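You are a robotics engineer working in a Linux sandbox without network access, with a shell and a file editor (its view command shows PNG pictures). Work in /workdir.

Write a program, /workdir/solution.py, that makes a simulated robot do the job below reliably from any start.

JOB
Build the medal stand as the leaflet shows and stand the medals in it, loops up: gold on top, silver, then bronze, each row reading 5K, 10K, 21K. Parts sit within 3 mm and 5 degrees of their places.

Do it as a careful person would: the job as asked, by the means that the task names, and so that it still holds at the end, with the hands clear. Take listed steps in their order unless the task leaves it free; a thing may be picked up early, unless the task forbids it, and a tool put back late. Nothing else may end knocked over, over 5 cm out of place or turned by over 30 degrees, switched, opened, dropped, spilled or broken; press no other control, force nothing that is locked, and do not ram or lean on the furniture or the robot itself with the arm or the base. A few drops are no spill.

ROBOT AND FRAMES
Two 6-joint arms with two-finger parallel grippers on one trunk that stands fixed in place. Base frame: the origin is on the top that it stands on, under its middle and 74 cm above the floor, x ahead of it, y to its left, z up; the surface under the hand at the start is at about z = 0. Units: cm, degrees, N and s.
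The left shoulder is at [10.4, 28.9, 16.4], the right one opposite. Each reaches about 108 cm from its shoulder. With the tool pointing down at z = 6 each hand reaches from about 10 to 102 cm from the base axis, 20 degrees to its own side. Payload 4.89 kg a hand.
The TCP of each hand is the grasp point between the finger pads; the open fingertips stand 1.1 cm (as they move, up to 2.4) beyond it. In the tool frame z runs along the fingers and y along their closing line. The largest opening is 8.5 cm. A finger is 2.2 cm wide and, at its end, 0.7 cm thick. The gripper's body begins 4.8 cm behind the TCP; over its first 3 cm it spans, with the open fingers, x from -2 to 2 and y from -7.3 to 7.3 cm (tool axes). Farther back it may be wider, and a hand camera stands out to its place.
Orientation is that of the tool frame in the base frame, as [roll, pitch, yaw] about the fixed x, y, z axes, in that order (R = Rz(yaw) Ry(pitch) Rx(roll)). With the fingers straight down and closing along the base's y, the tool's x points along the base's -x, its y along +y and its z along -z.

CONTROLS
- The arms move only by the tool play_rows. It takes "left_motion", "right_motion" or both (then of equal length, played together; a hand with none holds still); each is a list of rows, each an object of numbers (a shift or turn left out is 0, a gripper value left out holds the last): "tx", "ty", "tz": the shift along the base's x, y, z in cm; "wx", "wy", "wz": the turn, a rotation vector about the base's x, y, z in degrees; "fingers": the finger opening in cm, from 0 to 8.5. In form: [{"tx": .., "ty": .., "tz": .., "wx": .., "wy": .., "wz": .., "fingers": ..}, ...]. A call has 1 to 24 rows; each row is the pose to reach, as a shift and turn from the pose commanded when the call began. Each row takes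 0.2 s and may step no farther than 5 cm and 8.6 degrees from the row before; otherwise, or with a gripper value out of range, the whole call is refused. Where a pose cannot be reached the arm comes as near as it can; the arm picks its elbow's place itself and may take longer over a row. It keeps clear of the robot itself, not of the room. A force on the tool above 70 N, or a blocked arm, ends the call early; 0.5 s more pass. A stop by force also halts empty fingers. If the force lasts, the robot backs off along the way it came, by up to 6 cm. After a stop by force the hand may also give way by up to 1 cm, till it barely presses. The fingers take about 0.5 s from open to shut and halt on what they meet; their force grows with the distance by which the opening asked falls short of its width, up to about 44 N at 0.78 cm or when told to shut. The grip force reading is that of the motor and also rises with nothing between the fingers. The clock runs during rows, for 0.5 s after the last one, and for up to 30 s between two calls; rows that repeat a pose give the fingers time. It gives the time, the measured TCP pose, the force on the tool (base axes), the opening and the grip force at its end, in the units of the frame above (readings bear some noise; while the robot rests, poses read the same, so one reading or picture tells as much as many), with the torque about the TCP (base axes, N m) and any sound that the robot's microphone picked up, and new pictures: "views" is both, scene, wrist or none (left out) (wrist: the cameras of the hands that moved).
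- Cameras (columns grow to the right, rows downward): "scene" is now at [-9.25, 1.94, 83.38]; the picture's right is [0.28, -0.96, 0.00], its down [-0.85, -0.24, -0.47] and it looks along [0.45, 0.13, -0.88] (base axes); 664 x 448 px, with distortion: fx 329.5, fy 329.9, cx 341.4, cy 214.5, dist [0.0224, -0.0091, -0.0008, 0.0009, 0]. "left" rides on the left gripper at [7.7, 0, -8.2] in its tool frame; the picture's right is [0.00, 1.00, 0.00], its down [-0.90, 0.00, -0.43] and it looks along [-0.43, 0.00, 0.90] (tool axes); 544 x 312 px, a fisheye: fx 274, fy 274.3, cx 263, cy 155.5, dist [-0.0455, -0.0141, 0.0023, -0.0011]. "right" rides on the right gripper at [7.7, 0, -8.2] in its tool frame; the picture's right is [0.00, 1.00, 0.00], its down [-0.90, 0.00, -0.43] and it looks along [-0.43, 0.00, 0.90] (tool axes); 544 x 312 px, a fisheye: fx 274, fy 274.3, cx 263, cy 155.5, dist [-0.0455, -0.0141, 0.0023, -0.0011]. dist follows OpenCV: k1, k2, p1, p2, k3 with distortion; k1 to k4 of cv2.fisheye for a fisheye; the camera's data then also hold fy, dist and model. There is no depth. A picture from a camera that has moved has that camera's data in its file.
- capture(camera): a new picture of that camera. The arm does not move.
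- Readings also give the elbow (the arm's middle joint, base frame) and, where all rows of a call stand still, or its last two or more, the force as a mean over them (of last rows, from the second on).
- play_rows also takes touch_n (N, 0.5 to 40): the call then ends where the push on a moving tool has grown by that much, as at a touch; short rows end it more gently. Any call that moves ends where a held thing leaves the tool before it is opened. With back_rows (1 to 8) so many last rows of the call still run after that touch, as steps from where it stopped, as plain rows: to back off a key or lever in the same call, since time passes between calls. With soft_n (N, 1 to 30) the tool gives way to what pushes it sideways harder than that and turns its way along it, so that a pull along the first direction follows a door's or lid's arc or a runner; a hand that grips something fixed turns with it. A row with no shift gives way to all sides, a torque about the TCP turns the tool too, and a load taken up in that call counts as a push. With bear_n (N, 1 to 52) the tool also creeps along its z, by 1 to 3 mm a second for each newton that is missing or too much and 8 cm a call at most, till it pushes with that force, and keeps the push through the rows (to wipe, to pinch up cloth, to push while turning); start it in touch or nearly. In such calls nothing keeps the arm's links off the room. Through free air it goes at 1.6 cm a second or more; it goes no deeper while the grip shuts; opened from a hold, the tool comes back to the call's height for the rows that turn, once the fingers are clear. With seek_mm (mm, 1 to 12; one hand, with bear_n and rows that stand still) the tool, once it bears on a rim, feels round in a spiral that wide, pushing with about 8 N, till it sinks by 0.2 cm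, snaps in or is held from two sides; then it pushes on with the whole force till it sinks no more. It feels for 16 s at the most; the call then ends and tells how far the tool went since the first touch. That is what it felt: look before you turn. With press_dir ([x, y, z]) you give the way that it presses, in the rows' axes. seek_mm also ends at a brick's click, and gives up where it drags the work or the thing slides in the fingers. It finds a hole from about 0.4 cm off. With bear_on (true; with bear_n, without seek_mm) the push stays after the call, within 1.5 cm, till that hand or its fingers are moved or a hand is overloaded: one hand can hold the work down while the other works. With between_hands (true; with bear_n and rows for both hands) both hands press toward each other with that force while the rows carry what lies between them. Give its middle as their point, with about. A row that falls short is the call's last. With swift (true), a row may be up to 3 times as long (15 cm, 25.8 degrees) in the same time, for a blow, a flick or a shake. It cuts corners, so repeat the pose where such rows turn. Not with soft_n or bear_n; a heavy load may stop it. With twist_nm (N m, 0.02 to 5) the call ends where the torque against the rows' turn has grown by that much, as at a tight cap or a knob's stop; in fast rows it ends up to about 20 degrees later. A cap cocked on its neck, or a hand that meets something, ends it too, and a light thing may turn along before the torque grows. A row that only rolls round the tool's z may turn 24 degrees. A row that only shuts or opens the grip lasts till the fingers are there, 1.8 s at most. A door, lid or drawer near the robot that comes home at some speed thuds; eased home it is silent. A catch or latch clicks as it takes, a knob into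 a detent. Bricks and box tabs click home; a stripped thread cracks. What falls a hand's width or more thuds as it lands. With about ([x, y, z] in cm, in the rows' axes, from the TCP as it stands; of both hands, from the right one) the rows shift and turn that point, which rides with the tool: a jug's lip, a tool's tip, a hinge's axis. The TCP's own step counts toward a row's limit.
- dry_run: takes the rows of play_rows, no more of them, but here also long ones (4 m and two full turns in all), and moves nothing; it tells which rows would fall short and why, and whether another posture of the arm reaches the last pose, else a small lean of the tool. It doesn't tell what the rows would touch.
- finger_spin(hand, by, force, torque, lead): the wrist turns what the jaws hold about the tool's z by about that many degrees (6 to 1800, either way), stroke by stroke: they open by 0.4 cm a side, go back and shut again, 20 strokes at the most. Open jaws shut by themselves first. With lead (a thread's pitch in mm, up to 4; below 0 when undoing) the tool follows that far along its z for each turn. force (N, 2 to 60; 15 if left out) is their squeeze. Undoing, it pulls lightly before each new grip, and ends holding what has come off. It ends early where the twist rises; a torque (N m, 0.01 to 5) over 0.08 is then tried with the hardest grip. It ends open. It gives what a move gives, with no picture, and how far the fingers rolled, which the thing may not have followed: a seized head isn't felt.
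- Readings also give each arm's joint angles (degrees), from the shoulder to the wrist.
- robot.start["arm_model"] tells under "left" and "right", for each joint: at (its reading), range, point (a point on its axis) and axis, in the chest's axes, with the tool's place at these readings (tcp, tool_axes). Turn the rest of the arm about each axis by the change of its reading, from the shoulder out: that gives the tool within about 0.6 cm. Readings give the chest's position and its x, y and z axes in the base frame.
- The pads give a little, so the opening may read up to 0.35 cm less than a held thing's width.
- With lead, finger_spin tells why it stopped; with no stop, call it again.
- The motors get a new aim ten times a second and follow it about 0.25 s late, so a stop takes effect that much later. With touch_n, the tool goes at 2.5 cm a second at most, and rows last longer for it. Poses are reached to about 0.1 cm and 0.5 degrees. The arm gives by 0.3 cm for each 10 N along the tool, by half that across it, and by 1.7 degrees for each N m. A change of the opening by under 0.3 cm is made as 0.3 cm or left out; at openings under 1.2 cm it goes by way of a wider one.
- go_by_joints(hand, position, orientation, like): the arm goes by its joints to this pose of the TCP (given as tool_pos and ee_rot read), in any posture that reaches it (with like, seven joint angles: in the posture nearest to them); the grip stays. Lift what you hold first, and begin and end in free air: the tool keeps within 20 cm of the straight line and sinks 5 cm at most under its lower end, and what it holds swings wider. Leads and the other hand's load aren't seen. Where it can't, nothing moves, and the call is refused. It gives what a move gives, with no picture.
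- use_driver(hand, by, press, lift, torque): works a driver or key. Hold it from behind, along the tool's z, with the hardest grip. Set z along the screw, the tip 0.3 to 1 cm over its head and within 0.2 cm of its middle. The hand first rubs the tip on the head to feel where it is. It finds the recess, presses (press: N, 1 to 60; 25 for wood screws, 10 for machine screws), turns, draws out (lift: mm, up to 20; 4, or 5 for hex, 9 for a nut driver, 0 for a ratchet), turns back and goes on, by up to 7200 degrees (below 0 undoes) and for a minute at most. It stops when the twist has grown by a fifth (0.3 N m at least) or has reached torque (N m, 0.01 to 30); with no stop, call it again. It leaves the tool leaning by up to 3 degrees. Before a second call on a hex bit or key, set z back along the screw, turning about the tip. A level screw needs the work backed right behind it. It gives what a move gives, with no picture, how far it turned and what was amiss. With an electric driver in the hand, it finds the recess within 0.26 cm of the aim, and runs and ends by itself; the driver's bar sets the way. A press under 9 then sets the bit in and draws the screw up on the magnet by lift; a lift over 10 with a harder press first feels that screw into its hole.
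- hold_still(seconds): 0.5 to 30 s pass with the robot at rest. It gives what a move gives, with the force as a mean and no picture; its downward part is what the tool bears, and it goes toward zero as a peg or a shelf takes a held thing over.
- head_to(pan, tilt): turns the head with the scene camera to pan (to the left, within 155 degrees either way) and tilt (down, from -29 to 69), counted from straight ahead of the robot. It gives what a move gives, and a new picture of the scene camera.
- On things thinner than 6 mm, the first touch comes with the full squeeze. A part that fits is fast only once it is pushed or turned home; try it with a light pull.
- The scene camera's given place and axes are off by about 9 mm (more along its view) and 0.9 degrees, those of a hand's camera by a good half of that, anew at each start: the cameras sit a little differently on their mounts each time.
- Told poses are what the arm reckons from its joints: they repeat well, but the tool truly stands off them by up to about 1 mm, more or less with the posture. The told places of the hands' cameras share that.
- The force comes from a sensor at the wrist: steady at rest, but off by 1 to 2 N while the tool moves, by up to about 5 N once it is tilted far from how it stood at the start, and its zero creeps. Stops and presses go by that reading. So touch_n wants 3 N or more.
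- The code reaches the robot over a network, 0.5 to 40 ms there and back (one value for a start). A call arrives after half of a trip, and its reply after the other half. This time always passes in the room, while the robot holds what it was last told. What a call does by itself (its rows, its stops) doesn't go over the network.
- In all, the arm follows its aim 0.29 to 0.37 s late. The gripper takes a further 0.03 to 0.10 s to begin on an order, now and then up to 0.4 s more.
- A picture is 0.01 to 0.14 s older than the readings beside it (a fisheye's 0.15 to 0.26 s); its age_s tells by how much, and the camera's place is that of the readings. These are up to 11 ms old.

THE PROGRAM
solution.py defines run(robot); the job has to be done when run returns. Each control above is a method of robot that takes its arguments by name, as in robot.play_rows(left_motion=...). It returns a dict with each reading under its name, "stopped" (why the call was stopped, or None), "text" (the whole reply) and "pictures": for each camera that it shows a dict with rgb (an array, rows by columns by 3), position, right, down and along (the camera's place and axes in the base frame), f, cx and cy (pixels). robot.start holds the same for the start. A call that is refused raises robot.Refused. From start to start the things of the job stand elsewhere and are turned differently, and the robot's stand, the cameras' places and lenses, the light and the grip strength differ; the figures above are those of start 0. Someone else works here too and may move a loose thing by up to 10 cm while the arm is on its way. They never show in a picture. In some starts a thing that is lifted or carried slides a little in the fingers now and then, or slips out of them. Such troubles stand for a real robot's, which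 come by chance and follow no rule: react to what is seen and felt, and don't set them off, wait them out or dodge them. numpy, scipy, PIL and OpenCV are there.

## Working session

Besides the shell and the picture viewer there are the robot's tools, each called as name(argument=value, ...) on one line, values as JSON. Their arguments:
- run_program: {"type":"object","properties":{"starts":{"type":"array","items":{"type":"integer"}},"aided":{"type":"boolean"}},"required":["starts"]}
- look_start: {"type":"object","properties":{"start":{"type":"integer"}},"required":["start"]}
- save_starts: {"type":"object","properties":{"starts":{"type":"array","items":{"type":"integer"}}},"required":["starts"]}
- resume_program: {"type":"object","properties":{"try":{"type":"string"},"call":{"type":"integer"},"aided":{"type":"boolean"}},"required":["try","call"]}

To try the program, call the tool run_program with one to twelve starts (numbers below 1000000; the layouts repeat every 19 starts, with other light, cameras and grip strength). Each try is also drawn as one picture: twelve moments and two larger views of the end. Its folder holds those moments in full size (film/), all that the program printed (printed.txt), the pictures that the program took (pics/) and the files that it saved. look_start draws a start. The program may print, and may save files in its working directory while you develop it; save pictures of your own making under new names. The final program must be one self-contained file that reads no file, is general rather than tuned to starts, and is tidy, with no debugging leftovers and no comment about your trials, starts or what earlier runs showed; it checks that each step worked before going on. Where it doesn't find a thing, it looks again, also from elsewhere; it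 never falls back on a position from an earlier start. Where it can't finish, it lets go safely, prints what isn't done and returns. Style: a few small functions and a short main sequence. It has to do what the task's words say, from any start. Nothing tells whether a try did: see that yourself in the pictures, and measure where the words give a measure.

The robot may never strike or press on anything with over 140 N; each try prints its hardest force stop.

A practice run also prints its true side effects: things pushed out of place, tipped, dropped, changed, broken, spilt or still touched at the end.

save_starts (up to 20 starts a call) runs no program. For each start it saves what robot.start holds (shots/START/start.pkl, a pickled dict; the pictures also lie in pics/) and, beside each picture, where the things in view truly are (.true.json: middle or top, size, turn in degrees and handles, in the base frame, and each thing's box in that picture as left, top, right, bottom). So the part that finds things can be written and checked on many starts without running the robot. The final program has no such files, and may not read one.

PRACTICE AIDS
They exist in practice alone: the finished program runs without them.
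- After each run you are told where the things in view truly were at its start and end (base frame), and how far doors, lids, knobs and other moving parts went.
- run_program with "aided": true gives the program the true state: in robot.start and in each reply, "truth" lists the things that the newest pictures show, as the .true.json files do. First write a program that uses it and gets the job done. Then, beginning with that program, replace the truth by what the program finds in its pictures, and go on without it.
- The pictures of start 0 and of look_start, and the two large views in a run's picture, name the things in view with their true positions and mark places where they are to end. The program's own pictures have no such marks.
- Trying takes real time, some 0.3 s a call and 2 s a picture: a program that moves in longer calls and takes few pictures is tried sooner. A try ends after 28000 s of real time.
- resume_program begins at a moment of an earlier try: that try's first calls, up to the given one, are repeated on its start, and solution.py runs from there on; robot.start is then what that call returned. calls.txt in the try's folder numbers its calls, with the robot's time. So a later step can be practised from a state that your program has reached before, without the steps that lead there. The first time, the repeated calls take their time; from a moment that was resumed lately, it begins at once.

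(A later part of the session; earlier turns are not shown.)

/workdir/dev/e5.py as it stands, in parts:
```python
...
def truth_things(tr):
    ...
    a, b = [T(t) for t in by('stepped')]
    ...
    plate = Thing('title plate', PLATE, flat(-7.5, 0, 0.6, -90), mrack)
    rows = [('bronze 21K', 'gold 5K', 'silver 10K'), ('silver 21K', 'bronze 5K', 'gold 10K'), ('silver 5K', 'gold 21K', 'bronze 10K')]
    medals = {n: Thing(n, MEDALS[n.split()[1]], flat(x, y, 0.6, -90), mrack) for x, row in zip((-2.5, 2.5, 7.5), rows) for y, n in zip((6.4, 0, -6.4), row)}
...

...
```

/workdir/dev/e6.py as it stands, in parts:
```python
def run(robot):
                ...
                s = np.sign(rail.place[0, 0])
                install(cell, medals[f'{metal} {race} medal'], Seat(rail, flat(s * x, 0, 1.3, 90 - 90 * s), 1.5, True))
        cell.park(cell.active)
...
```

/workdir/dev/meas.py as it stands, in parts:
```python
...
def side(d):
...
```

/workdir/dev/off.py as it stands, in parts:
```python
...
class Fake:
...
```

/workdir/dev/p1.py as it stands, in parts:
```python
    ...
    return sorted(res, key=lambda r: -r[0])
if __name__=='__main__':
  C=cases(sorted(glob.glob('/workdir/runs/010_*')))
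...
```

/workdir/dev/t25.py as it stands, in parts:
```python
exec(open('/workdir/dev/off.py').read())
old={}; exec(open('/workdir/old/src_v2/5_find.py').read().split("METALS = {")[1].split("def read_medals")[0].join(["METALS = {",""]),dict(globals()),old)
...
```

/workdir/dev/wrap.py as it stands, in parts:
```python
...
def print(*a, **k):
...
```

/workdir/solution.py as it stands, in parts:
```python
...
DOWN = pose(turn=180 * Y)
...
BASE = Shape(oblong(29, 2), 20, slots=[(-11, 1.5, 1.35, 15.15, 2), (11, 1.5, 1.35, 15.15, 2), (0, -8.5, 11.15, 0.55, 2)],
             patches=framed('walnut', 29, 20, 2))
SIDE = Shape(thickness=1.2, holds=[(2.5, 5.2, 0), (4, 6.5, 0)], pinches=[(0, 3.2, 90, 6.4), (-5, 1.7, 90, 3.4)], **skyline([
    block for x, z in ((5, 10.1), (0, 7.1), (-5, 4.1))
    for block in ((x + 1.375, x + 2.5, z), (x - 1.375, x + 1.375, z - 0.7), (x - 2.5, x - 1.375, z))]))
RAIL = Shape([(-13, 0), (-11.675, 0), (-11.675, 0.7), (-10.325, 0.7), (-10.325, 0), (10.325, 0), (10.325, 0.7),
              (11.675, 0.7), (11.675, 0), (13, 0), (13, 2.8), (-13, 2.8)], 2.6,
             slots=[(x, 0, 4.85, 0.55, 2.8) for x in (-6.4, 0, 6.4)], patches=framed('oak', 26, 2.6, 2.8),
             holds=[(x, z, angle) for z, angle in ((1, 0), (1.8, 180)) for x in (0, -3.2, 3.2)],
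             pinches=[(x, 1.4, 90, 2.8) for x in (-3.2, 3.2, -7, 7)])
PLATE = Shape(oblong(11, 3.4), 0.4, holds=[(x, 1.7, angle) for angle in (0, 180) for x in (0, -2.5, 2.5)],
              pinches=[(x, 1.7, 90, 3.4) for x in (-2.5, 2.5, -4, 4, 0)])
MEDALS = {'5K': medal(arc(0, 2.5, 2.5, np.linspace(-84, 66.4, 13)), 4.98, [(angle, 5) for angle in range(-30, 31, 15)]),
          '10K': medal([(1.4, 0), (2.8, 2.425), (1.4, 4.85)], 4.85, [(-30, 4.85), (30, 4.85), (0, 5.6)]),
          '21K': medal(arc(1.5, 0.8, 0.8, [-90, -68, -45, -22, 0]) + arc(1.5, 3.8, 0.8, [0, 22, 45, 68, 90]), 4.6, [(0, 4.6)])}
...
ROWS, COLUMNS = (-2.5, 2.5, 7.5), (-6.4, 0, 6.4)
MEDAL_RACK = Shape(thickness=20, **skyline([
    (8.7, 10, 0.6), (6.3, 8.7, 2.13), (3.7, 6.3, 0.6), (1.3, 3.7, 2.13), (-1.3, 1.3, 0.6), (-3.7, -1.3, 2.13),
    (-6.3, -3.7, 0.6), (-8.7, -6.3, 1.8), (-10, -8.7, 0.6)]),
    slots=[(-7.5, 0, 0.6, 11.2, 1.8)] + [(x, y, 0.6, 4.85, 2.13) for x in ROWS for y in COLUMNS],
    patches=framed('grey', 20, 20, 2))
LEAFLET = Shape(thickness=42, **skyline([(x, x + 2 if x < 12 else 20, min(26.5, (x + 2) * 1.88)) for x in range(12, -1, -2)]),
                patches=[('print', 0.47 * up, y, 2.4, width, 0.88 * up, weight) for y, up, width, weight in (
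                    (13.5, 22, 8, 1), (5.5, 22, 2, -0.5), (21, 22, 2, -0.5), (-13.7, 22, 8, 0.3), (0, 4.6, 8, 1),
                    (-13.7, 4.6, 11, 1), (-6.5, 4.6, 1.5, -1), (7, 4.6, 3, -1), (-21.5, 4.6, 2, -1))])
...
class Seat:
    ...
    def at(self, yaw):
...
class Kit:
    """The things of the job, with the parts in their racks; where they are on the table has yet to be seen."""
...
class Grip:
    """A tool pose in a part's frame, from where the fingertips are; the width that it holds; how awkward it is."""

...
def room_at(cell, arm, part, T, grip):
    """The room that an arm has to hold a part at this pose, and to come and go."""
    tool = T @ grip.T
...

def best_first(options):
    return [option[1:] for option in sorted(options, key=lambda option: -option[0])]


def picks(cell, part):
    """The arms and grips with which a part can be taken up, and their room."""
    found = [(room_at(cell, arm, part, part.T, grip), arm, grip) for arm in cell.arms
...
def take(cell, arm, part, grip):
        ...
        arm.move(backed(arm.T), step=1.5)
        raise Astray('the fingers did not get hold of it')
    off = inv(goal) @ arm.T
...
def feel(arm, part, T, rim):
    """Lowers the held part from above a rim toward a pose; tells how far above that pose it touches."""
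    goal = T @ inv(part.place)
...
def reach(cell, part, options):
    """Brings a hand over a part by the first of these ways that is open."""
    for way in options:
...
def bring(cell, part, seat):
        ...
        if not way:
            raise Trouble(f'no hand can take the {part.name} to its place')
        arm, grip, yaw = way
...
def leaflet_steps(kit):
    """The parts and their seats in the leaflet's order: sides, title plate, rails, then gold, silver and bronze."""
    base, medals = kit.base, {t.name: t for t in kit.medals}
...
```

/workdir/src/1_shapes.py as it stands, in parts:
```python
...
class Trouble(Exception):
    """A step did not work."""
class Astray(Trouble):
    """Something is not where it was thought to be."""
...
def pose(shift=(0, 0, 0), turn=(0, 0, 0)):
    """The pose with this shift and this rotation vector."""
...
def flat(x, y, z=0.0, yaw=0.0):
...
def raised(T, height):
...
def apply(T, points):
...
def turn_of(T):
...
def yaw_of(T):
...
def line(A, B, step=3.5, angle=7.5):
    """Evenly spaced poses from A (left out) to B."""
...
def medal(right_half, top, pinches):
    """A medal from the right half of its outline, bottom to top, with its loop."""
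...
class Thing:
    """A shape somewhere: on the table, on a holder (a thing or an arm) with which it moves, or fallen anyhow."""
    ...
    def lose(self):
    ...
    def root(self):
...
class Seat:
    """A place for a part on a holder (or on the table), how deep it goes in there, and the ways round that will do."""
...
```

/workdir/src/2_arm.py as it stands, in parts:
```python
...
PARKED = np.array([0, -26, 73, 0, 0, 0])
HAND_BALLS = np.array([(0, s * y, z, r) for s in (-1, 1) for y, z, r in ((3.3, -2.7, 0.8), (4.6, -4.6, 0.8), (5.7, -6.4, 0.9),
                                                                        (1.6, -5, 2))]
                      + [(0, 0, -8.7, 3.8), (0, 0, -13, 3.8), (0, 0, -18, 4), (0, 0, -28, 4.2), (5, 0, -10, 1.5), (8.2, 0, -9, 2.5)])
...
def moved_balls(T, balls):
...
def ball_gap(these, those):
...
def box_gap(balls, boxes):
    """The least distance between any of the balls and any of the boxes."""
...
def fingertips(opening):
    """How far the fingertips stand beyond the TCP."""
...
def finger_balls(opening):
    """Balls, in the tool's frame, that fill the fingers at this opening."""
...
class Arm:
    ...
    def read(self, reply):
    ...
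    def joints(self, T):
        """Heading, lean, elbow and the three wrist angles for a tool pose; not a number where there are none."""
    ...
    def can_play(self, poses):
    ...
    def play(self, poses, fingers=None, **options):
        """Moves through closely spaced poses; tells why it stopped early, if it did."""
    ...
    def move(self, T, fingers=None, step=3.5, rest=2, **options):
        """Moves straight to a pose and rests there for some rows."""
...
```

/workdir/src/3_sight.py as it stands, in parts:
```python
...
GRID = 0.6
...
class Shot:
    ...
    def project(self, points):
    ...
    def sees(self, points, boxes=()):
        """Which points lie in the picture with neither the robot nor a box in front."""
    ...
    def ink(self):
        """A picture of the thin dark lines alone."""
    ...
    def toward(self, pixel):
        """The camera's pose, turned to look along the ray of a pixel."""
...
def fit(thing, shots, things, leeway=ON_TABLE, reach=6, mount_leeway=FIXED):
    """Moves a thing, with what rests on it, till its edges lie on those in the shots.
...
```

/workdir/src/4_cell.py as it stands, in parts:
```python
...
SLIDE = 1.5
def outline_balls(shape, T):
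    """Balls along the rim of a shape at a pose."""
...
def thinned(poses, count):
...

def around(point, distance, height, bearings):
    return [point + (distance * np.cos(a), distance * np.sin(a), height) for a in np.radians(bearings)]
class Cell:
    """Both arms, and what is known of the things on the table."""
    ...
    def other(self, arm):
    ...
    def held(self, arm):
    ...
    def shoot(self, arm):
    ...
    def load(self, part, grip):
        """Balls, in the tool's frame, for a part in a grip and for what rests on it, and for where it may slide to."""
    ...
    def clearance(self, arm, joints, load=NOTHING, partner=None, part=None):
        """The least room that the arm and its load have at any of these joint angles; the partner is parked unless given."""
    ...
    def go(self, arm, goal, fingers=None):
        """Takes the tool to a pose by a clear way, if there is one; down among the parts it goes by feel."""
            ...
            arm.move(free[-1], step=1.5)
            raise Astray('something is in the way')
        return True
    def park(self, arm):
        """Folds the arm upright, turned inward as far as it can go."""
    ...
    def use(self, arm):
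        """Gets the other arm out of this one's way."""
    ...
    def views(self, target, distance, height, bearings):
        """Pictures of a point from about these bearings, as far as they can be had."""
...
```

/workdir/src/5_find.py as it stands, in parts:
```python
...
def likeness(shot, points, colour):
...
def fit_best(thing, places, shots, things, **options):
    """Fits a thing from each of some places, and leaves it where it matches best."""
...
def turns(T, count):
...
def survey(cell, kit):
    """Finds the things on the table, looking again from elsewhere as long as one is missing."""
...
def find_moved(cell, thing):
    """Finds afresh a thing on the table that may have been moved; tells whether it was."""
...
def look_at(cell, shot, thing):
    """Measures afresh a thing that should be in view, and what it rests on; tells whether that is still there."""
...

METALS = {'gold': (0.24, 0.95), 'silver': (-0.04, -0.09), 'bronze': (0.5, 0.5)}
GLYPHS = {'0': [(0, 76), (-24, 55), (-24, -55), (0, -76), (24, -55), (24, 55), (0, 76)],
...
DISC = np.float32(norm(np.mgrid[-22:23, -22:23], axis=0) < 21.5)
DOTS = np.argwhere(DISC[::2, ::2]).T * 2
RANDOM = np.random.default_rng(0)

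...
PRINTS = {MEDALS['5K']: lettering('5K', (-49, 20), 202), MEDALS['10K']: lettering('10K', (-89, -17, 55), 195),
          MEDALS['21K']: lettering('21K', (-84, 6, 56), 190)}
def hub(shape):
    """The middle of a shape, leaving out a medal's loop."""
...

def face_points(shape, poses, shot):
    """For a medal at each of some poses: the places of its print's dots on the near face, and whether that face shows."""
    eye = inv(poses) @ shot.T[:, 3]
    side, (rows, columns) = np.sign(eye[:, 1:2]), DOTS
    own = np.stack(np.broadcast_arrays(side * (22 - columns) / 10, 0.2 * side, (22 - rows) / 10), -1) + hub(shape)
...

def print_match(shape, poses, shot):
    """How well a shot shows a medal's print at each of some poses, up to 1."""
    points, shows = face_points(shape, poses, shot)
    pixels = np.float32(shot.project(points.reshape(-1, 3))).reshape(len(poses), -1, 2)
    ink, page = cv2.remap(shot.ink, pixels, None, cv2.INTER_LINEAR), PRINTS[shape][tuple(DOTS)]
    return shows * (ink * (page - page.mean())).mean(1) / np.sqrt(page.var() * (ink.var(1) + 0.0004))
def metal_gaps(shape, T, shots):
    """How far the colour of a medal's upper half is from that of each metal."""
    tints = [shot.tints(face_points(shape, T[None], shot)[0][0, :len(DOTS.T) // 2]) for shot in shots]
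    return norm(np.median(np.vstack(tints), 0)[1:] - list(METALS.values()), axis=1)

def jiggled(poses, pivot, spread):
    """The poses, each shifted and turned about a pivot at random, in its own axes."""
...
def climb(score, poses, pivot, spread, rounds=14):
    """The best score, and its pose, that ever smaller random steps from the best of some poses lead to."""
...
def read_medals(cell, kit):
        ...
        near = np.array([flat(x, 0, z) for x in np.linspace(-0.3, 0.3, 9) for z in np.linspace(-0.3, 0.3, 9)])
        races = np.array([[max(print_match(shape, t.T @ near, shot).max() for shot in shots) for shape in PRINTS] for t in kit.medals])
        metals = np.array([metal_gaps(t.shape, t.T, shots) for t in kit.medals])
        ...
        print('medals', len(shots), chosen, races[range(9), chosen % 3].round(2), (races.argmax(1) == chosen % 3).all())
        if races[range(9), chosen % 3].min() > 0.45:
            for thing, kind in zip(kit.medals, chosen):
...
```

```bash
cd /workdir && python3 - <<'E'
def sub(path, old, new, count=1):
    s=open(path).read(); assert old in s,(path,old); open(path,'w').write(s.replace(old,new,count))
p='src/5_find.py'
sub(p,"{'gold': (0.24, 0.95), 'silver': (-0.04, -0.09), 'bronze': (0.5, 0.5)}","{'gold': (0.25, 1.3), 'silver': (-0.03, -0.04), 'bronze': (0.54, 0.68)}")
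sub(p,"DOTS = np.argwhere(DISC[::2, ::2]).T * 2\n","FACE_DOTS, TEXT_DOTS = np.argwhere(DISC[::2, ::2]).T * 2, np.mgrid[11:30, 7:38].reshape(2, -1)\n")
sub(p,'''def face_points(shape, poses, shot):
    """For a medal at each of some poses: the places of its print's dots on the near face, and whether that face shows."""''','''def face_points(shape, poses, shot, dots):
    """For a medal at each of some poses: the places of some dots of its print on the near face, and whether that face shows."""''')
sub(p,"np.sign(eye[:, 1:2]), DOTS","np.sign(eye[:, 1:2]), dots")
sub(p,"def print_match(shape, poses, shot):","def print_match(shape, poses, shot, dots=FACE_DOTS):")
sub(p,"points, shows = face_points(shape, poses, shot)","points, shows = face_points(shape, poses, shot, dots)")
sub(p,"PRINTS[shape][tuple(DOTS)]","PRINTS[shape][tuple(dots)]")
sub(p,'''    """How far the colour of a medal's upper half is from that of each metal."""
    tints = [shot.tints(face_points(shape, T[None], shot)[0][0, :len(DOTS.T) // 2]) for shot in shots]
    return norm(np.median(np.vstack(tints), 0)[1:] - list(METALS.values()), axis=1)''','''    """How far the colour of a medal's face is from that of each metal."""
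    tints = [shot.tints(face_points(shape, T[None], shot, TEXT_DOTS)[0][0]) for shot in shots]
    return norm((np.median(np.vstack(tints), 0)[1:] - list(METALS.values())) * (1, 0.4), axis=1)''')
sub(p,"        races = np.array([[max(print_match(shape, t.T @ near, shot).max() for shot in shots) for shape in PRINTS] for t in kit.medals])",
"        races = np.array([[max(print_match(shape, t.T @ near, shot, TEXT_DOTS).max() for shot in shots) for shape in PRINTS]\n                          for t in kit.medals])")
sub(p,".min() > 0.45:",".min() > 0.55:")
E
cat > src/6_fallen.py <<'E'


# ---------------------------------------------------------------- finding fallen parts

ANYHOW = (1, 1, 1, 10, 10, 10)
SLANTS = [pose(turn=slant * flat(0, 0, 0, bearing)[:3, 0])
          for slant, count in ((0, 1), (35, 4), (50, 6), (60, 8)) for bearing in np.arange(count) * 180 / count]


def print_spots(shape, shot, distances):
    """Poses at which a medal, at one of these distances, would look like something in a shot; and how much."""
    best, which, looks = np.zeros(shot.ink.shape), np.zeros(shot.ink.shape, int), []
    for far, slant in itertools.product(distances, SLANTS):
        scale = shot.lens['f'] / far / 10
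        half, mask = int(22 * scale), None
        for R in (slant @ spin for spin in turns(pose(), 24)):
            warp, size = np.c_[scale * R[:2, :2], half - scale * R[:2, :2] @ (22, 22)], (2 * half + 1,) * 2
            if mask is None:
                mask = cv2.warpAffine(DISC, warp, size)
                mask /= mask.sum()
                spread = cv2.filter2D(shot.ink ** 2, -1, mask) - cv2.filter2D(shot.ink, -1, mask) ** 2 + 0.0004
            page = cv2.warpAffine(PRINTS[shape], warp, size)
            page -= (page * mask).sum()
            match = cv2.filter2D(shot.ink, -1, page * mask) / np.sqrt(spread * (page ** 2 * mask).sum())
            which[match > best], best = len(looks), np.maximum(best, match)
            looks.append((far, R))
    for _ in range(8):
        row, column = map(int, np.unravel_index(best.argmax(), best.shape))
        (far, R), mirror = looks[which[row, column]], np.diag([1, 1, -1, 1])
        yield best[row, column], [shot.toward((column, row)) @ flat(0, 0, far * stretch) @ slanted @ pose(turn=90 * X) @ pose(-hub(shape))
                                  for slanted in (R, mirror @ R @ mirror) for stretch in np.linspace(0.75, 1.25, 120)]
        cv2.circle(best, (column, row), 15, 0, -1)


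def medal_guesses(cell, medal, shots, spot):
    """Sets of poses to start from, for a medal that shows in some shots."""
    known, found = np.array([apply(t.T, hub(t.shape)) for t in cell.things if t.shape in PRINTS]), []
    for shot in shots:
        for match, poses in print_spots(medal.shape, shot, norm(shot.T[:3, 3] - spot) * np.array([0.74, 0.87, 1.03, 1.22])):
            pixel = shot.project([apply(poses[0], hub(medal.shape))])
            if norm(shot.project(known) - pixel, axis=1).min() > 8:
                gaps = metal_gaps(medal.shape, poses[60], [shot])
                found.append((match - gaps[list(METALS).index(medal.name.split()[0])], np.array(poses)))
    return [poses for poses, in best_first(found)[:6]]


def medal_match(cell, medal, poses, shots):
    """Puts a medal where its print shows best, starting from some poses; tells how well two shots agree on that."""
    def matches(poses):
        return np.sort([print_match(medal.shape, poses, shot) for shot in shots], 0)
    pivot = hub(medal.shape)
    poses = np.r_[poses, jiggled(np.resize(poses, (720, 4, 4)), pivot, (0.07, 0.07, 0.07, 6, 6, 6))]
    medal.place = climb(lambda poses: (np.maximum(matches(poses), 0) ** 3).sum(0), poses, pivot, (0.15, 0.15, 0.15, 7, 7, 7))[1]
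    clearest = max(shots, key=lambda shot: print_match(medal.shape, medal.T[None], shot))
    is_other = any(t.shape in PRINTS and t is not medal and norm(t.middle - medal.middle) < 1 for t in cell.things)
    is_metal = list(METALS)[metal_gaps(medal.shape, medal.T, [clearest]).argmin()] in medal.name
    return matches(medal.T[None])[-2:].mean() * (is_metal and not is_other and medal.middle[2] > -0.3)


def body_points(shape):
    """Points that fill a shape made of boxes."""
    return np.vstack([apply(middle, list(itertools.product(*((np.arange(count) + 0.5) / count * 2 * h - h
                                                             for h, count in zip(half, np.ceil(half * 1.4))))))
                      for middle, half in shape.boxes])


def colour_guesses(cell, part, shots, spot):
    """Poses at which a part would fill the space that shows its colour from all sides."""
    size, corner = (90, 90, 26), spot * (1, 1, 0) - (27, 27, -0.2)
    points, body = np.indices(size).reshape(3, -1).T * GRID + corner, body_points(part.shape) - hub(part.shape)
    alike = np.array([likeness(shot, points, part.shape.colour) for shot in shots])
    likely = np.flatnonzero((alike > 0.2).sum(0) > 1)
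    seen = np.array([shot.sees(points[likely], cell.boxes(part)) for shot in shots])
    votes = np.zeros(len(points))
    votes[likely] = (seen.sum(0) > 1) * np.exp((seen * np.log(alike[:, likely] + 0.03)).sum(0) / np.maximum(seen.sum(0), 1))

    def filled(poses):
        cells = (body @ poses[:, :3, :3].transpose(0, 2, 1) + poses[:, None, :3, 3] - corner) / GRID
        return map_coordinates(votes.reshape(size), np.moveaxis(cells, 2, 0), order=1).mean(1)
    for _ in range(5 if votes.any() else 0):
        poses = np.tile(np.eye(4), (30000, 1, 1))
        poses[:, :3, :3] = Rotation.from_quat(RANDOM.normal(size=(len(poses), 4))).as_matrix()
        poses[:, :3, 3] = RANDOM.choice(points, len(poses), p=votes ** 3 / (votes ** 3).sum())
        T = climb(filled, poses, 0 * X, (1.2, 0.8, 1.2, 9, 9, 9), 22)[1]
        yield [T @ pose(turn=roll * X) @ pose(-hub(part.shape)) for roll in (np.arange(0, 360, 45) if part.shape is RAIL else [0])]


def edge_match(cell, part, poses, shots):
    """Puts a part where its edges show best, starting from some poses; tells how well they do."""
    match = fit_best(part, poses, shots, cell.things, leeway=ANYHOW, reach=9)
    if part.shape is PLATE:
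        low, high = (np.mean([shot.tints(apply(part.T, np.linspace((-4, 0, z), (4, 0, z), 40)))[:, 1] for shot in shots]) for z in (0.8, 2.6))
        if low > high:
            part.place = part.place @ pose(PLATE.height * Z, 180 * Y)
    return match * (part.middle[2] > -0.2)


def find_near(cell, part, spot, expected):
    """Looks for a fallen part round a spot on the table, and at some poses where it may well be."""
    guesses, match = (medal_guesses, medal_match) if part.shape in PRINTS else (colour_guesses, edge_match)
    holder = min(cell.things, key=lambda t: norm(t.middle - spot) + 1000 * (t.shape not in (BASE, MEDAL_RACK)))
    part.place, tried = UNSEEN, []
    shots = cell.views(spot, 20, 23, yaw_of(holder.T) + np.arange(4) * 90) + cell.views(spot, 4, 34, [180])
    if len(shots) < 2:
        return False
    for poses in [T[None] for T in expected] + list(guesses(cell, part, shots, spot)):
        tried.append((match(cell, part, poses, shots), part.place))
    print(' wide', len(shots), [(round(float(m), 2), T[:3, 3].round(1).tolist()) for m, T in tried])
    for first, T in sorted(tried, key=lambda result: -result[0])[:2]:
        if first > 0.4:
            part.place = T
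            facing, distance = np.degrees(np.arctan2(T[1, 1], T[0, 1])), 10 + part.shape.length / 2
            closer = cell.views(part.middle, distance, distance + 4, facing + np.array([-25, 25, 155, 205]))
            second = match(cell, part, T[None], closer if len(closer) > 2 else closer + shots)
            print(' close', len(closer), round(second, 2), part.middle.round(2), part.T[2, :3].round(2))
            if second > 0.55:
                return True
    part.place = UNSEEN
    return False
E
cat > src/7_handle.py <<'E'


# ---------------------------------------------------------------- choosing grips

HOVER, LIFT, SNUG = 7, 3, 0.25


class Grip:
    """A tool pose in a part's frame, from where the fingertips are; the width that it holds; how awkward it is."""

    def __init__(self, tips, width, cost):
        self.T, self.width, self.cost = tips @ flat(0, 0, -fingertips(width)), width, cost
        self.opening = width + (0.8 if 2 < width < 3 else 1.2)

    def balls(self):
        return moved_balls(self.T, np.r_[finger_balls(self.width), finger_balls(self.opening), HAND_BALLS])


def face_grips(shape):
    for (i, (x, z, angle)), tilt, flip in itertools.product(enumerate(shape.holds), (0, 12, -12, 24, -24, 36, -36), (0, 180)):
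        tips = pose((x, 0, z), angle * Y) @ flat(0, 0, 1.1 * abs(np.sin(np.radians(tilt))), flip) @ pose(turn=tilt * Y) @ DOWN
        yield Grip(tips, shape.thickness, abs(tilt) / 30 + 0.5 * (i > 0))


def rim_grips(shape):
    tilts = (0,) if shape is SIDE else (0, 25, -25, 50, -50)
    for (x, z, angle, width), face, tilt, flip in itertools.product(shape.pinches, (90, -90), tilts, (90, -90)):
        tips = pose((x, 0, z), -angle * Y) @ pose(turn=face * X) @ flat(0, 0, 0, flip) @ pose(turn=tilt * Y)
        beyond = min(shape.thickness / 2, 0.8) / np.cos(np.radians(tilt)) - 1.1 * abs(np.tan(np.radians(tilt)))
        yield Grip(tips @ flat(0, 0, beyond), width, 0.5 + abs(tilt) / 25 + abs(x) / 8)


def backed(T, distance=HOVER):
    return T @ flat(0, 0, -distance)


def room_at(cell, arm, part, T, grip):
    """The room that an arm has to hold a part at this pose, and to come and go."""
    tool = T @ grip.T
    room = -1 if tool[2, 2] > -0.3 else cell.clearance(arm, [arm.joints(P) for P in (tool, backed(tool), raised(tool, HOVER))], part=part)
    if room > 0:
        fingers = np.vstack([moved_balls(backed(tool, back), finger_balls(opening))
                             for back, opening in ((0, grip.width), (0, grip.opening), (1.5, grip.opening), (3, grip.opening))])
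        room = min(room, 1 + 5 * box_gap(fingers, cell.boxes(part)), 3 + 6 * (fingers[:, 2] - fingers[:, 3]).min())
    return min(room, 1.5)


def picks(cell, part):
    """The arms and grips with which a part can be taken up, and their room."""
    found = [(room_at(cell, arm, part, part.T, grip), arm, grip) for arm in cell.arms
             for grip in (*face_grips(part.shape), *rim_grips(part.shape))]
    return best_first((room - grip.cost, arm, grip, room) for room, arm, grip in found if room > 0)


def landings(cell, part, seat, options):
    """Those of some arms and grips that can put a part in a seat, each with the way round that it goes in."""
    yaws = (0,) if any(t.holder is part for t in cell.things) else seat.yaws
    found = [(min(room, room_at(cell, arm, part, seat.at(yaw), grip)), arm, grip, yaw)
             for arm, grip, room in options for yaw in yaws if grip.width == part.shape.thickness]
    return best_first((room - grip.cost + 0.3 * (arm is cell.active) - yaw / 900, arm, grip, yaw) for room, arm, grip, yaw in found if room > 0)


def hover(seat, yaw, grip):
    return raised(seat.at(yaw) @ grip, seat.depth + 2.5)


def carry(cell, arm, part, grip, start, goal):
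    """The route by which an arm would carry a part in a grip."""
    return cell.route(arm, start, goal, cell.load(part, grip), part=part)


def direct_ways(cell, part, seat):
    """Arms, grips and ways round by which one hand can take a part to a seat, with the poses on the way."""
    for arm, grip, yaw in landings(cell, part, seat, picks(cell, part))[:12]:
        route = carry(cell, arm, part, grip.T, raised(part.T @ grip.T, LIFT), hover(seat, yaw, grip.T))
        if route:
            yield arm, grip, yaw, thinned(route[0], 20) + [seat.at(yaw) @ grip.T]


def meetings(cell, giver, part, grip, seat):
    """Poses in the air where the other hand can take a part over, with its grip and the way round for the seat."""
    taker = cell.other(giver)
    free = [(taker, second, 1.5) for second in face_grips(part.shape) if ball_gap(second.balls(), grip.balls()) > 0.2]
    for _, second, yaw in landings(cell, part, seat, free)[:8]:
        between, level, found = grip.T[:3, 2] + second.T[:3, 2] + 1e-6, pose(-hub(part.shape)), []
        axis = np.cross(between, -Z)
        level = pose(turn=axis / norm(axis) * np.degrees(np.arctan2(norm(axis), -between[2]))) @ level
        for x, y, z, spin in itertools.product((32, 46), (-18, 0, 18), (22, 34), range(0, 360, 20)):
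            T = flat(x, y, z, spin) @ level
            giving, taking = ([arm.joints(P) for P in (T @ G, backed(T @ G))] for arm, G in ((giver, grip.T), (taker, second.T)))
            room = cell.clearance(giver, giving, cell.load(part, grip.T), part=part)
            if room > 0.5:
                room = min(room, cell.clearance(taker, taking, partner=np.vstack(giver.body(giving[0])[1:]), part=part), 3)
                found.append((room - np.abs(np.array([giving[0], taking[0]])[:, 3:5]).max() / 30 - z / 20, T, room))
        for T, room in best_first(found)[:4]:
            if room > 0.5 and carry(cell, taker, part, second.T, T @ second.T, hover(seat, yaw, second.T)):
                yield T, second, yaw


def ways(cell, part, seat):
    """The direct ways, then those with a change of hands, which have no way round as yet."""
    yield from direct_ways(cell, part, seat)
    options = picks(cell, part)
    for giver in sorted(cell.arms, key=lambda arm: [option[0] for option in options + [(arm,)]].index(arm)):
        for grip in [grip for arm, grip, _ in options if arm is giver][:5]:
            if any(carry(cell, giver, part, grip.T, raised(part.T @ grip.T, LIFT), T @ grip.T)
                   for T, _, _ in meetings(cell, giver, part, grip, seat)):
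                yield giver, grip, None, []


def free_spots(cell, part, attitude=np.eye(4)):
    """Seats on the bare table with room for a part in some attitude, those in the middle of it first."""
    boxes, found = cell.boxes(part), []
    attitude = raised(attitude, -apply(attitude, [corner + side * part.shape.thickness * Y
                                                  for corner in part.shape.corners for side in (-0.5, 0.5)])[:, 2].min())
    for x, y, yaw in itertools.product(range(16, 57, 5), range(-65, 66, 5), range(0, 180, 30)):
        T = flat(x, y, 0, yaw) @ attitude
        balls = outline_balls(part.shape, T)
        if balls[:, 0].min() > 10 and balls[:, 0].max() < 62 and box_gap(balls, boxes) > (2 if part.shape is RAIL else 6) \
                and min(norm(balls[:, :2] - arm.foot[:2], axis=1).min() for arm in cell.arms) > 16:
            found.append((-norm((x - 35, y)), Seat(None, T)))
    return [seat for seat, in best_first(found)]


# ---------------------------------------------------------------- handling parts

def grasp(arm, part, grip):
    """Shuts the hovering hand on a part, or comes back empty."""
    goal, on_rim = part.T @ grip.T, grip.width != part.shape.thickness
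    stretch = fingertips(grip.width) - fingertips(grip.opening)
    stopped = arm.move(backed(goal, 1.5), step=1, rest=0, touch_n=6) or \
        arm.move(backed(goal, -(stretch + 0.25) * on_rim), step=0.15 if on_rim else 0.4, touch_n=4)
    short = -(inv(goal) @ arm.T)[2, 3]
    if short < 0.6:
        if on_rim:
            arm.move(backed(goal, short + stretch - 0.03 if stopped else -0.15), rest=1)
        arm.play([arm.T] * 2, 0)
    print(' take', round(short, 2), arm.width)
    if abs(arm.width - grip.width) > 0.27 + grip.width / 30:
        arm.play([arm.T] * 2, grip.opening)
        arm.move(backed(arm.T), step=1.5)
        raise Astray('the fingers did not get hold of it')
    off = inv(goal) @ arm.T
    part.place, part.holder, part.fallen, arm.gripped = inv(grip.T @ flat(off[0, 3], 0, off[2, 3])), arm, False, arm.width


def let_go(arm, opening):
    arm.gripped = 0
    arm.play([arm.T] * 2, opening)
    arm.move(backed(arm.T), step=1.5, rest=0)


def reach(cell, part, options):
    """Brings a hand over a part by the first of these ways that is open."""
    for arm, grip, yaw, onward in options:
        cell.use(arm)
        if cell.go(arm, backed(part.T @ grip.T), grip.opening) and arm.can_play([part.T @ grip.T] + onward):
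            return arm, grip, yaw


def take_up(cell, part, seat):
    """Takes up a part in a way that leads to a seat, following it if it was moved; returns that way, if there is one."""
    sure = part.fallen
    for _ in range(4):
        try:
            way = reach(cell, part, ways(cell, part, seat))
            if not way:
                return None
            arm, grip, yaw = way
            print(part.name, arm.name, turn_of(grip.T @ DOWN).round(), grip.width, yaw)
            if part.fallen or look_at(cell, cell.shoot(arm), part) or sure:
                grasp(arm, part, grip)
                arm.move(raised(arm.T, LIFT), step=0.6, rest=0)
                return way
        except Astray:
            if sure:
                break
        sure = not find_moved(cell, part.root)
    part.lose()
    raise Astray(f'the {part.name} is not where it was')


def hand_over(cell, giver, part, grip, seat):
    """Passes a part to the other hand; returns that arm, its grip and the way round for the seat."""
    taker = cell.other(giver)
    for T, second, yaw in itertools.islice(meetings(cell, giver, part, grip, seat), 10):
        cell.park(taker)
        if cell.go(giver, T @ grip.T):
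            before = part.place
            m = fit(part, [cell.shoot(giver)], cell.things, (0.1, 0.1, 0.1, 4, 4, 4))
            print(' in hand', round(m, 2), (inv(before) @ part.place)[:3, 3].round(2), turn_of(inv(before) @ part.place).round(1), T[:3, 3].round(), turn_of(second.T @ DOWN).round())
            if cell.go(taker, backed(part.T @ second.T), second.opening) and taker.can_play([part.T @ second.T]):
                grasp(taker, part, second)
                let_go(giver, grip.opening)
                cell.use(taker)
                return taker, second, yaw
    raise Astray('the hands could not meet')


def feel(arm, part, T, rim):
    """Lowers the held part from above a rim toward a pose; tells how far above that pose it touches."""
    goal = T @ inv(part.place)
    below = rim + 0.4 - (arm.T - goal)[2, 3]
    if below > -0.5:
        arm.play(line(arm.T, raised(arm.T, max(below, 0.2)), 0.7) + [raised(goal, rim + 0.4)] * 2)
    elif arm.move(raised(goal, rim + 0.6), step=0.4, touch_n=5):
        return (arm.T - goal)[2, 3]
    if not arm.move(raised(goal, -0.6), step=0.12, rest=1, touch_n=3.5):
        raise Astray('there is nothing under it')
    return (arm.T - goal)[2, 3]


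def feel_round(arm, part, T, depth, nudges, snug):
    """Feels the held part into a slot near a pose, allowing for a slide in the fingers; tells whether it went in."""
    heights = {(0, 0): feel(arm, part, T, depth)}
    if heights[0, 0] > snug:
        slid = feel(arm, part, T @ flat(0.45, 0.45), min(heights[0, 0], SLIDE) + depth) - depth
        print(' slid', round(slid, 2))
        if slid > 2.4:
            raise Astray('something is in the way')
        if slid > 0.15:
            part.put(raised(part.T, -slid), arm)
            heights = {(0, 0): feel(arm, part, T, depth)}
    best = (0, 0)
    while heights[best] > snug and len(heights) < min(len(nudges), 9):
        nudge = min((n for n in nudges if n not in heights), key=lambda n: norm(np.subtract(n, best)) + 0.1 * norm(n))
        heights[nudge] = feel(arm, part, T @ flat(*nudge), depth)
        if heights[nudge] < max(snug, heights[best] - 0.25):
            best = nudge
    print(' insert', {k: round(float(v), 2) for k, v in heights.items()})
    if heights[best] > snug and feel(arm, part, T @ flat(*best), depth) > snug:
        arm.play([arm.T] * 3, bear_n=8, seek_mm=7, press_dir=[0, 0, -1])
        print(' seek', (inv(T) @ part.T)[:3, 3].round(2))
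    return -0.7 < (part.T - T)[2, 3] <= snug


NUDGES = [(x * 0.12, y * 0.12) for y in (0, -1, 1, -2, 2) for x in (0, -1, 1, -2, 2)]


def hook_in(arm, side, T, depth):
    """Dips a side's tall end into its slot, slides it to the slot's end and lays the side down."""
    end = side.shape.length / 2
    if not feel_round(arm, side, T @ flat(end - 0.4, 0) @ pose(turn=5 * Y) @ flat(-end, 0), depth, NUDGES[::5], 0.65):
        return False
    arm.move(raised(arm.T, 0.15), rest=0)
    stop = arm.move(pose(0.75 * T[:3, 0]) @ arm.T, step=0.1, rest=1, touch_n=3)
    x, y, _ = apply(inv(T) @ side.T, end * X)
    goal = T @ flat(x - end, y) @ inv(side.place)
    arm.play(line(arm.T, raised(goal, 0.15), 0.15, 0.8) + line(raised(goal, 0.15), raised(goal, -0.5), 0.12), touch_n=9)
    print(' hook', bool(stop), round(x - end, 2), round(y, 2), round((arm.T - goal)[2, 3], 2), turn_of(inv(T) @ side.T).round(1))
    return (arm.T - goal)[2, 3] < 0.45


def insert(arm, part, T, depth):
    """Lowers the held part into its slot, or onto the table; tells whether it went in."""
    if not depth:
        return arm.move(raised(T @ inv(part.place), -2), step=0.3, touch_n=4)
    return hook_in(arm, part, T, depth) if part.shape is SIDE else feel_round(arm, part, T, depth, NUDGES, SNUG)


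def put(cell, arm, part, opening, seat, yaw):
    """Carries the held part to its seat, following that if it was moved, and leaves it there."""
    sure = not seat.holder
    for _ in range(4):
        try:
            if not cell.go(arm, hover(seat, yaw, inv(part.place))):
                break
            if (seat.holder and look_at(cell, cell.shoot(arm), seat.holder) or sure) and insert(arm, part, seat.at(yaw), seat.depth):
                part.put(seat.at(0), seat.holder)
                return let_go(arm, opening)
        except Astray:
            pass
        arm.move(raised(arm.T, 4), step=0.8)
        if sure:
            break
        sure = not find_moved(cell, seat.holder.root)
    raise Astray(f'the {part.name} did not go in')


def bring(cell, part, seat):
    """Moves a part to a seat; tells whether there was a way."""
    way = take_up(cell, part, seat)
    if way:
        arm, grip, yaw = way if way[2] is not None else hand_over(cell, way[0], part, way[1], seat)
        put(cell, arm, part, grip.opening, seat, yaw)
    return bool(way)


def free_hand(cell, arm):
    """Lays down what a hand still holds; from then on it counts as fallen."""
    part, arm.gripped = cell.held(arm), 0
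    if part and arm.width > 0.15:
        cell.use(arm)
        grip = inv(part.place)
        attitude = pose(turn=np.sign(grip[1, 2]) * -90 * X) if abs(grip[1, 2]) > 0.5 else pose(turn=180 * X * (grip[2, 2] > 0))
        spots = (spot.at(yaw) @ grip for spot in free_spots(cell, part, attitude)[:60:3] for yaw in spot.yaws)
        any(cell.go(arm, raised(T, 3)) for T in spots)
        arm.move(raised(arm.T, -arm.T[2, 3]), step=0.5, touch_n=5)
        part.lose()
        let_go(arm, min(arm.width + 1.5, 8.5))
    elif part:
        part.lose()
        arm.move(raised(arm.T, max(0, 24 - arm.T[2, 3])), 1.2)
E
cat > src/8_job.py <<'E'


# ---------------------------------------------------------------- checking

def shows_seated(cell, shot, part):
    """Whether a shot shows a part sitting where it was put."""
    place, base_place = part.place, part.root.place
    fit(part.root, [shot], [t for t in cell.things if t is not part], (0.3, 0.3, 0.2, 0.5, 0.5, 1), 4)
    seated = part.T
    if part.shape in PRINTS:
        match, T = climb(lambda poses: print_match(part.shape, poses, shot), seated[None], hub(part.shape), (0.1, 0, 0.1, 0, 4, 0), 10)
        good = match > 0.4 and norm(apply(T - seated, hub(part.shape))) < 0.5 and norm(turn_of(inv(seated) @ T)) < 5.5
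    else:
        match, T = fit(part, [shot], cell.things, (0.3, 0.03, 0.5, 1, 6, 0.5), 4), part.T
        good = match > 0.45 and apply(T - seated, part.shape.corners)[:, 2].max() < 0.3
    print('  check', part.name, bool(good), round(match, 2), apply(inv(seated) @ T - np.eye(4), hub(part.shape)).round(2), turn_of(inv(seated) @ T).round(1))
    part.place, part.root.place = place, base_place
    return good


def check(cell, base, parts):
    """Looks whether parts sit well in the stand; those that are seen not to count as fallen."""
    looks = 0
    for bearing in (0, 22, -22, 0):
        middles = np.array([part.middle for part in parts])
        reach = 14 + np.ptp(middles, axis=0).max() / 2
        for shot in cell.views(middles.mean(0), reach, reach + 3, [yaw_of(base.T) - 90 + bearing]):
            if look_at(cell, shot, base) or not find_moved(cell, base):
                parts, looks = [part for part in parts if not shows_seated(cell, shot, part)], looks + 1
        if not parts or looks == 3:
            break
    for part in parts if looks else ():
        part.lose()


def check_all(cell, kit):
    """Checks all that is in the stand; sides that carry rails are vouched for by those."""
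    parts = [t for t in kit.all if t.root is kit.base and t is not kit.base]
    parts = [t for t in parts if t.shape is not SIDE or not any(rail in parts for rail in kit.rails)]
    if parts:
        check(cell, kit.base, parts)


# ---------------------------------------------------------------- the job

def leaflet_steps(kit):
    """The parts and their seats in the leaflet's order: sides, title plate, rails, then gold, silver and bronze."""
    base, medals = kit.base, {t.name: t for t in kit.medals}
    return ([(side, Seat(base, flat(x, 1.5, 1, 90), 1, (0,))) for side, x in zip(kit.sides, (-11, 11))]
            + [(kit.plate, Seat(base, flat(0, -8.5, 1), 1))]
            + [(rail, Seat(base, flat(0, y, z), 1.4)) for rail, y, z in zip(kit.rails, (-3.5, 1.5, 6.5), (3.7, 6.7, 9.7))]
            + [(medals[f'{metal} {race} medal'], Seat(rail, flat(x, 0, 1.3), 1.5))
               for metal, rail in zip(METALS, kit.rails[::-1]) for race, x in zip(MEDALS, COLUMNS)])


def undone(steps):
    return [(part, seat) for part, seat in steps if part.holder is not seat.holder]


def can_bring_later(cell, steps, part, T, seat):
    """Whether one hand could bring a part from a pose on the table to its seat once these steps are done."""
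    before = [(t, t.place, t.holder) for t in [part] + [earlier for earlier, _ in steps]]
    for earlier, its_seat in steps:
        earlier.put(its_seat.at(0), its_seat.holder)
    part.put(T, None)
    possible = any(direct_ways(cell, part, seat))
    for t, place, holder in before:
        t.place, t.holder = place, holder
    return possible


def set_aside(cell, steps, rail):
    """Moves a rail to a place on the table from where it can be brought to its seat; tells whether it found one."""
    i = [part for part, _ in steps].index(rail)
    spots = (spot for spot in free_spots(cell, rail)
             if any(direct_ways(cell, rail, spot)) and can_bring_later(cell, steps[:i], rail, spot.at(0), steps[i][1]))
    return any(bring(cell, rail, spot) for spot in itertools.islice(spots, 3))


def lies_under(part, rail):
    x, y, z = apply(inv(rail.T), outline_balls(part.shape, part.T)[:, :3]).T
    return ((abs(x) < 13) & (abs(y) < 1.1) & (z < 0)).any()


def retrieve(cell, kit, steps, part, seat):
    """Finds a fallen part and brings it to its seat, or out of the way till its turn; failing that, takes a rail off."""
    last, rails = part.T, [rail for rail in kit.rails if rail.holder is kit.base]
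    expected = [last, seat.at(0)] + ([part.home.at(0)] if part.home else [])
    spots = [part.middle, kit.base.middle, kit.medal_rack.middle] + [np.array([34, y, 0]) for y in (-48, -16, 16, 48)]
    if any(find_near(cell, part, spot * (1, 1, 0) + 4 * Z, expected) for spot in spots):
        goals = [seat] * (undone(steps)[0][0] is part) + ([part.home] if part.home else free_spots(cell, part)[:12:4])
        if not any(lies_under(part, rail) for rail in rails) and any(bring(cell, part, goal) for goal in goals):
            return
    else:
        part.place = last
    rails = [rail for rail in rails if norm(part.middle - kit.base.middle) < 22]
    if not any(set_aside(cell, steps, rail) for rail in sorted(rails, key=lambda rail: abs(apply(inv(rail.T), part.middle)[1]))):
        raise Trouble(f'the {part.name} could not be got back')


def next_move(cell, kit, steps):
    """Sees to a fallen part, else to a rail that the sides would cut off from the arms, else to the next step."""
    part, seat = min(undone(steps), key=lambda step: not step[0].fallen)
    if part.fallen:
        retrieve(cell, kit, steps, part, seat)
    elif len(undone(steps)) == len(steps) and any(
            set_aside(cell, steps, rail) for i, (rail, its_seat) in enumerate(steps)
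            if rail.shape is RAIL and not can_bring_later(cell, steps[:i], rail, rail.T, its_seat)):
        return
    elif not bring(cell, part, seat):
        raise Trouble(f'no hand can take the {part.name} to its place')
    if part.root is kit.base:
        check(cell, kit.base, [part])
    if not undone(steps):
        check_all(cell, kit)


def build(cell, kit, steps):
    for _ in range(2 * len(steps) + 10):
        if not undone(steps):
            return
        try:
            next_move(cell, kit, steps)
        except (Astray, Slipped) as mishap:
            print('MISHAP', mishap)
            for arm in cell.arms:
                free_hand(cell, arm)
            check_all(cell, kit)
    raise Trouble('too many things went wrong')


def run(robot):
    cell, kit, steps = Cell(robot), Kit(), None
    try:
        for arm in cell.arms:
            arm.move(raised(arm.T, max(0, 42 - arm.T[2, 3])), 1.2)
        survey(cell, kit)
        read_medals(cell, kit)
        steps = leaflet_steps(kit)
        build(cell, kit, steps)
    except (Trouble, robot.Refused) as trouble:
        print(f'Stopped: {trouble}. Not in place:', ', '.join(part.name for part, _ in undone(steps)) if steps else 'all parts')
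    for arm in cell.arms:
        free_hand(cell, arm)
        cell.park(arm)
E
python3 - <<'E'
p='/workdir/src/4_cell.py'
s=open(p).read()
s=s.replace('''def around(''','''def best_first(options):
    return [option[1:] for option in sorted(options, key=lambda option: -option[0])]


def around(''',1)
open(p,'w').write(s)
E
sed -i 's/\[1-7\]/[1-8]/' dev/off.py
cat > dev/plan.py <<'E'
exec(open('/workdir/dev/off.py').read())
import json
def setup(st):
    start=pickle.load(open(f'/workdir/shots/{st}/start.pkl','rb'))
    tr=json.load(open(glob.glob(f'/workdir/shots/{st}/pics/*scene*.true.json')[0])); tr=tr if isinstance(tr,list) else tr['things']
    cell,kit=Cell(Fake(start)),Kit()
    base,srack,sides,rails,mrack,plate,medals=truth_things(tr)
    kit.base.place,kit.side_rack.place,kit.medal_rack.place=base.T,srack.T,mrack.T
    if len(rails)<3: rails.append(Thing('',RAIL,flat(30,48,0,0)))
    for a,b in zip(kit.rails,rails): a.place=b.T
    for t,n in zip(kit.medals,['silver 10K','gold 5K','bronze 21K','gold 10K','bronze 5K','silver 21K','bronze 10K','gold 21K','silver 5K']): t.name,t.shape=n+' medal',MEDALS[n.split()[1]]
    front=max(np.r_[apply(base.T,[(x,y,0) for x in(-14.5,14.5) for y in (-10,10)]),apply(mrack.T,[(x,y,0) for x in(-10,10) for y in (-10,10)])][:,0])
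    cell.things=kit.all+[Thing('leaflet',LEAFLET,flat(front+4,base.T[1,3]-5,0,0))]
    for a in cell.arms: a.width=1.6; a.T=a.body(PARKED+(a.inward*60,0,0,0,0,0))[0]; a.parked=a.balls()
    return cell,kit
if __name__=='__main__':
  for st in eval(sys.argv[1]):
    cell,kit=setup(st); out=[]; t0=time.time(); steps=leaflet_steps(kit)
    def bring(cell,part,seat):
        w=next(ways(cell,part,seat),None)
        out.append(('*' if not seat.holder else '')+(f"{w[0].name[0]}{w[1].cost:.1f}"+(f"h{max(T[2,3] for T in w[3]):.0f}" if w[3] else 'HAND') if w else 'NONE'))
        if w: cell.active=w[0]
        part.put(seat.at(0),seat.holder); return True
    check=lambda *a:None
    build(cell,kit,steps)
    print(st,*out,f'{time.time()-t0:.0f}s',flush=True)
E
export OMP_NUM_THREADS=1 OPENBLAS_NUM_THREADS=1; (timeout 550 python3 dev/plan.py "range(0,10)" > /tmp/a.txt 2>&1 &  timeout 550 python3 dev/plan.py "range(10,19)" > /tmp/b.txt 2>&1; wait); cat /tmp/a.txt /tmp/b.txt
```

```text
0 l0.0h36 l0.0h23 l0.0h19 l0.4h20 l0.4h22 l0.0h19 l0.0h25 l0.0h30 l0.0h28 l0.0h28 l0.0h29 l0.0h26 l0.0h28 l0.0h28 l0.0h26 6s
1 *l0.8h36 *l1.2h37 *l0.4h33 r0.5h25 r0.0h23 r0.0h24 r0.0h36 r0.4h36 r0.4h39 r0.0h26 r0.0h31 r0.0h29 l0.0h29 l0.0h30 r0.0h27 l0.0h29 l0.0h30 l0.0h26 25s
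2 r0.0h23 r0.0h25 r0.0h21 l0.0h20 l0.0h28 l0.0h23 l0.0h25 l0.0h30 l0.0h28 l0.0h30 l0.0h30 l0.0h27 l0.0h31 l0.0h32 l0.0h27 7s
3 l0.0h25 l0.0h23 l0.8h19 l0.0h23 l0.0h36 l0.0h29 l0.4h22 r0.0h26 r0.0h26 r0.0h27 r0.4h26 r0.0h26 r0.0h28 r0.0h27 l0.0h29 6s
4 r0.0h24 r0.0h24 l0.0h21 l0.0h21 l0.0h21 l0.4h21 l0.0h22 l0.0h28 l0.0h28 l0.0h27 l0.0h28 l0.0h28 l0.0h28 l0.0h31 l0.0h28 6s
5 *l0.0h36 l0.0h23 l0.0h23 l0.0h20 l0.0h19 l0.0h20 l0.0h38 l0.0h28 l0.0h33 r0.0h27 r0.0h26 r0.0h28 r0.0h26 r0.0h27 r0.0h27 r0.0h26 13s
6 r0.8h25 r0.0h23 l0.0h20 l0.0h22 l0.0h24 l0.0h23 l0.0h25 l0.0h32 l0.0h30 l0.0h28 l0.0h30 l0.0h27 l0.0h28 r0.0h26 r0.0h26 7s
7 r0.0h25 r0.0h26 l0.0h22 l0.0h19 l0.0h28 l0.0h36 l0.0h22 l0.0h28 l0.0h27 l0.0h27 l0.0h28 l0.0h27 l0.0h28 l0.0h30 l0.0h27 6s
8 l0.0h24 l0.0h23 l0.0h22 l0.0h20 l0.0h21 l0.0h37 l0.0h23 l0.0h30 l0.0h30 l0.0h29 l0.0h30 l0.0h28 l0.0h29 r0.0h28 r0.0h27 6s
9 l0.5h25 l0.0h24 l0.0h20 l0.0h37 l0.0h30 l0.4h22 l0.0h25 l0.0h31 l0.0h28 l0.0h28 l0.0h29 l0.0h27 l0.0h28 l0.0h29 l0.0h26 6s
10 l0.0h23 l0.0h23 l0.0h20 l0.0h22 l0.0h20 l0.0h19 l0.0h26 l0.0h31 l0.0h28 l0.0h28 l0.0h30 l0.0h27 l0.0h28 l0.0h29 l0.0h26 7s
11 r0.0h24 r0.0h25 l0.0h21 l0.0h22 l0.0h28 l0.0h37 l0.0h23 l0.0h27 l0.0h26 l0.0h27 l0.0h27 l0.0h26 l0.0h28 l0.0h28 l0.0h26 7s
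12 l0.0h23 l0.0h25 l0.0h22 l0.0h20 l0.4h21 l0.8h28 l0.0h23 l0.0h28 l0.0h26 l0.0h28 l0.0h29 l0.0h26 l0.0h29 l0.0h30 l0.0h26 7s
13 r0.0h24 r0.0h23 r0.0h21 l0.0h28 l0.0h20 l0.0h20 l0.0h26 l0.0h31 l0.0h28 l0.0h28 l0.0h30 l0.0h27 l0.0h28 l0.0h29 l0.0h26 6s
14 r0.0h24 r0.0h23 r0.0h21 l0.0h20 l0.0h20 l0.0h19 l0.0h26 l0.0h30 l0.0h28 l0.0h29 l0.0h29 l0.0h27 l0.0h28 l0.0h29 l0.0h26 6s
15 l0.0h23 l0.0h25 l0.4h21 r0.0h22 r0.0h27 l0.4h31 l0.0h24 l0.4h29 l0.0h27 l0.0h29 l0.4h29 l0.0h26 l0.0h30 r0.0h27 l0.0h26 6s
16 l0.0h24 l0.0h23 l0.0h21 l0.0h21 l0.0h21 l0.0h29 l0.0h22 l0.0h29 l0.0h29 l0.0h28 l0.0h29 l0.0h28 l0.0h28 r0.0h28 r0.0h27 7s
17 l0.0h25 l0.0h23 l0.4h19 l0.0h36 l0.0h20 r0.0h26 r0.4h23 r0.0h26 r0.0h26 r0.0h26 r0.0h27 r0.0h27 r0.0h27 r0.0h26 l0.0h28 6s
18 l0.0h28 l0.0h23 l0.0h20 l0.0h22 l0.0h19 l0.0h21 l0.0h23 l0.0h30 l0.0h29 l0.0h27 l0.0h29 l0.0h27 l0.0h27 r0.0h28 l0.0h27 6s
```

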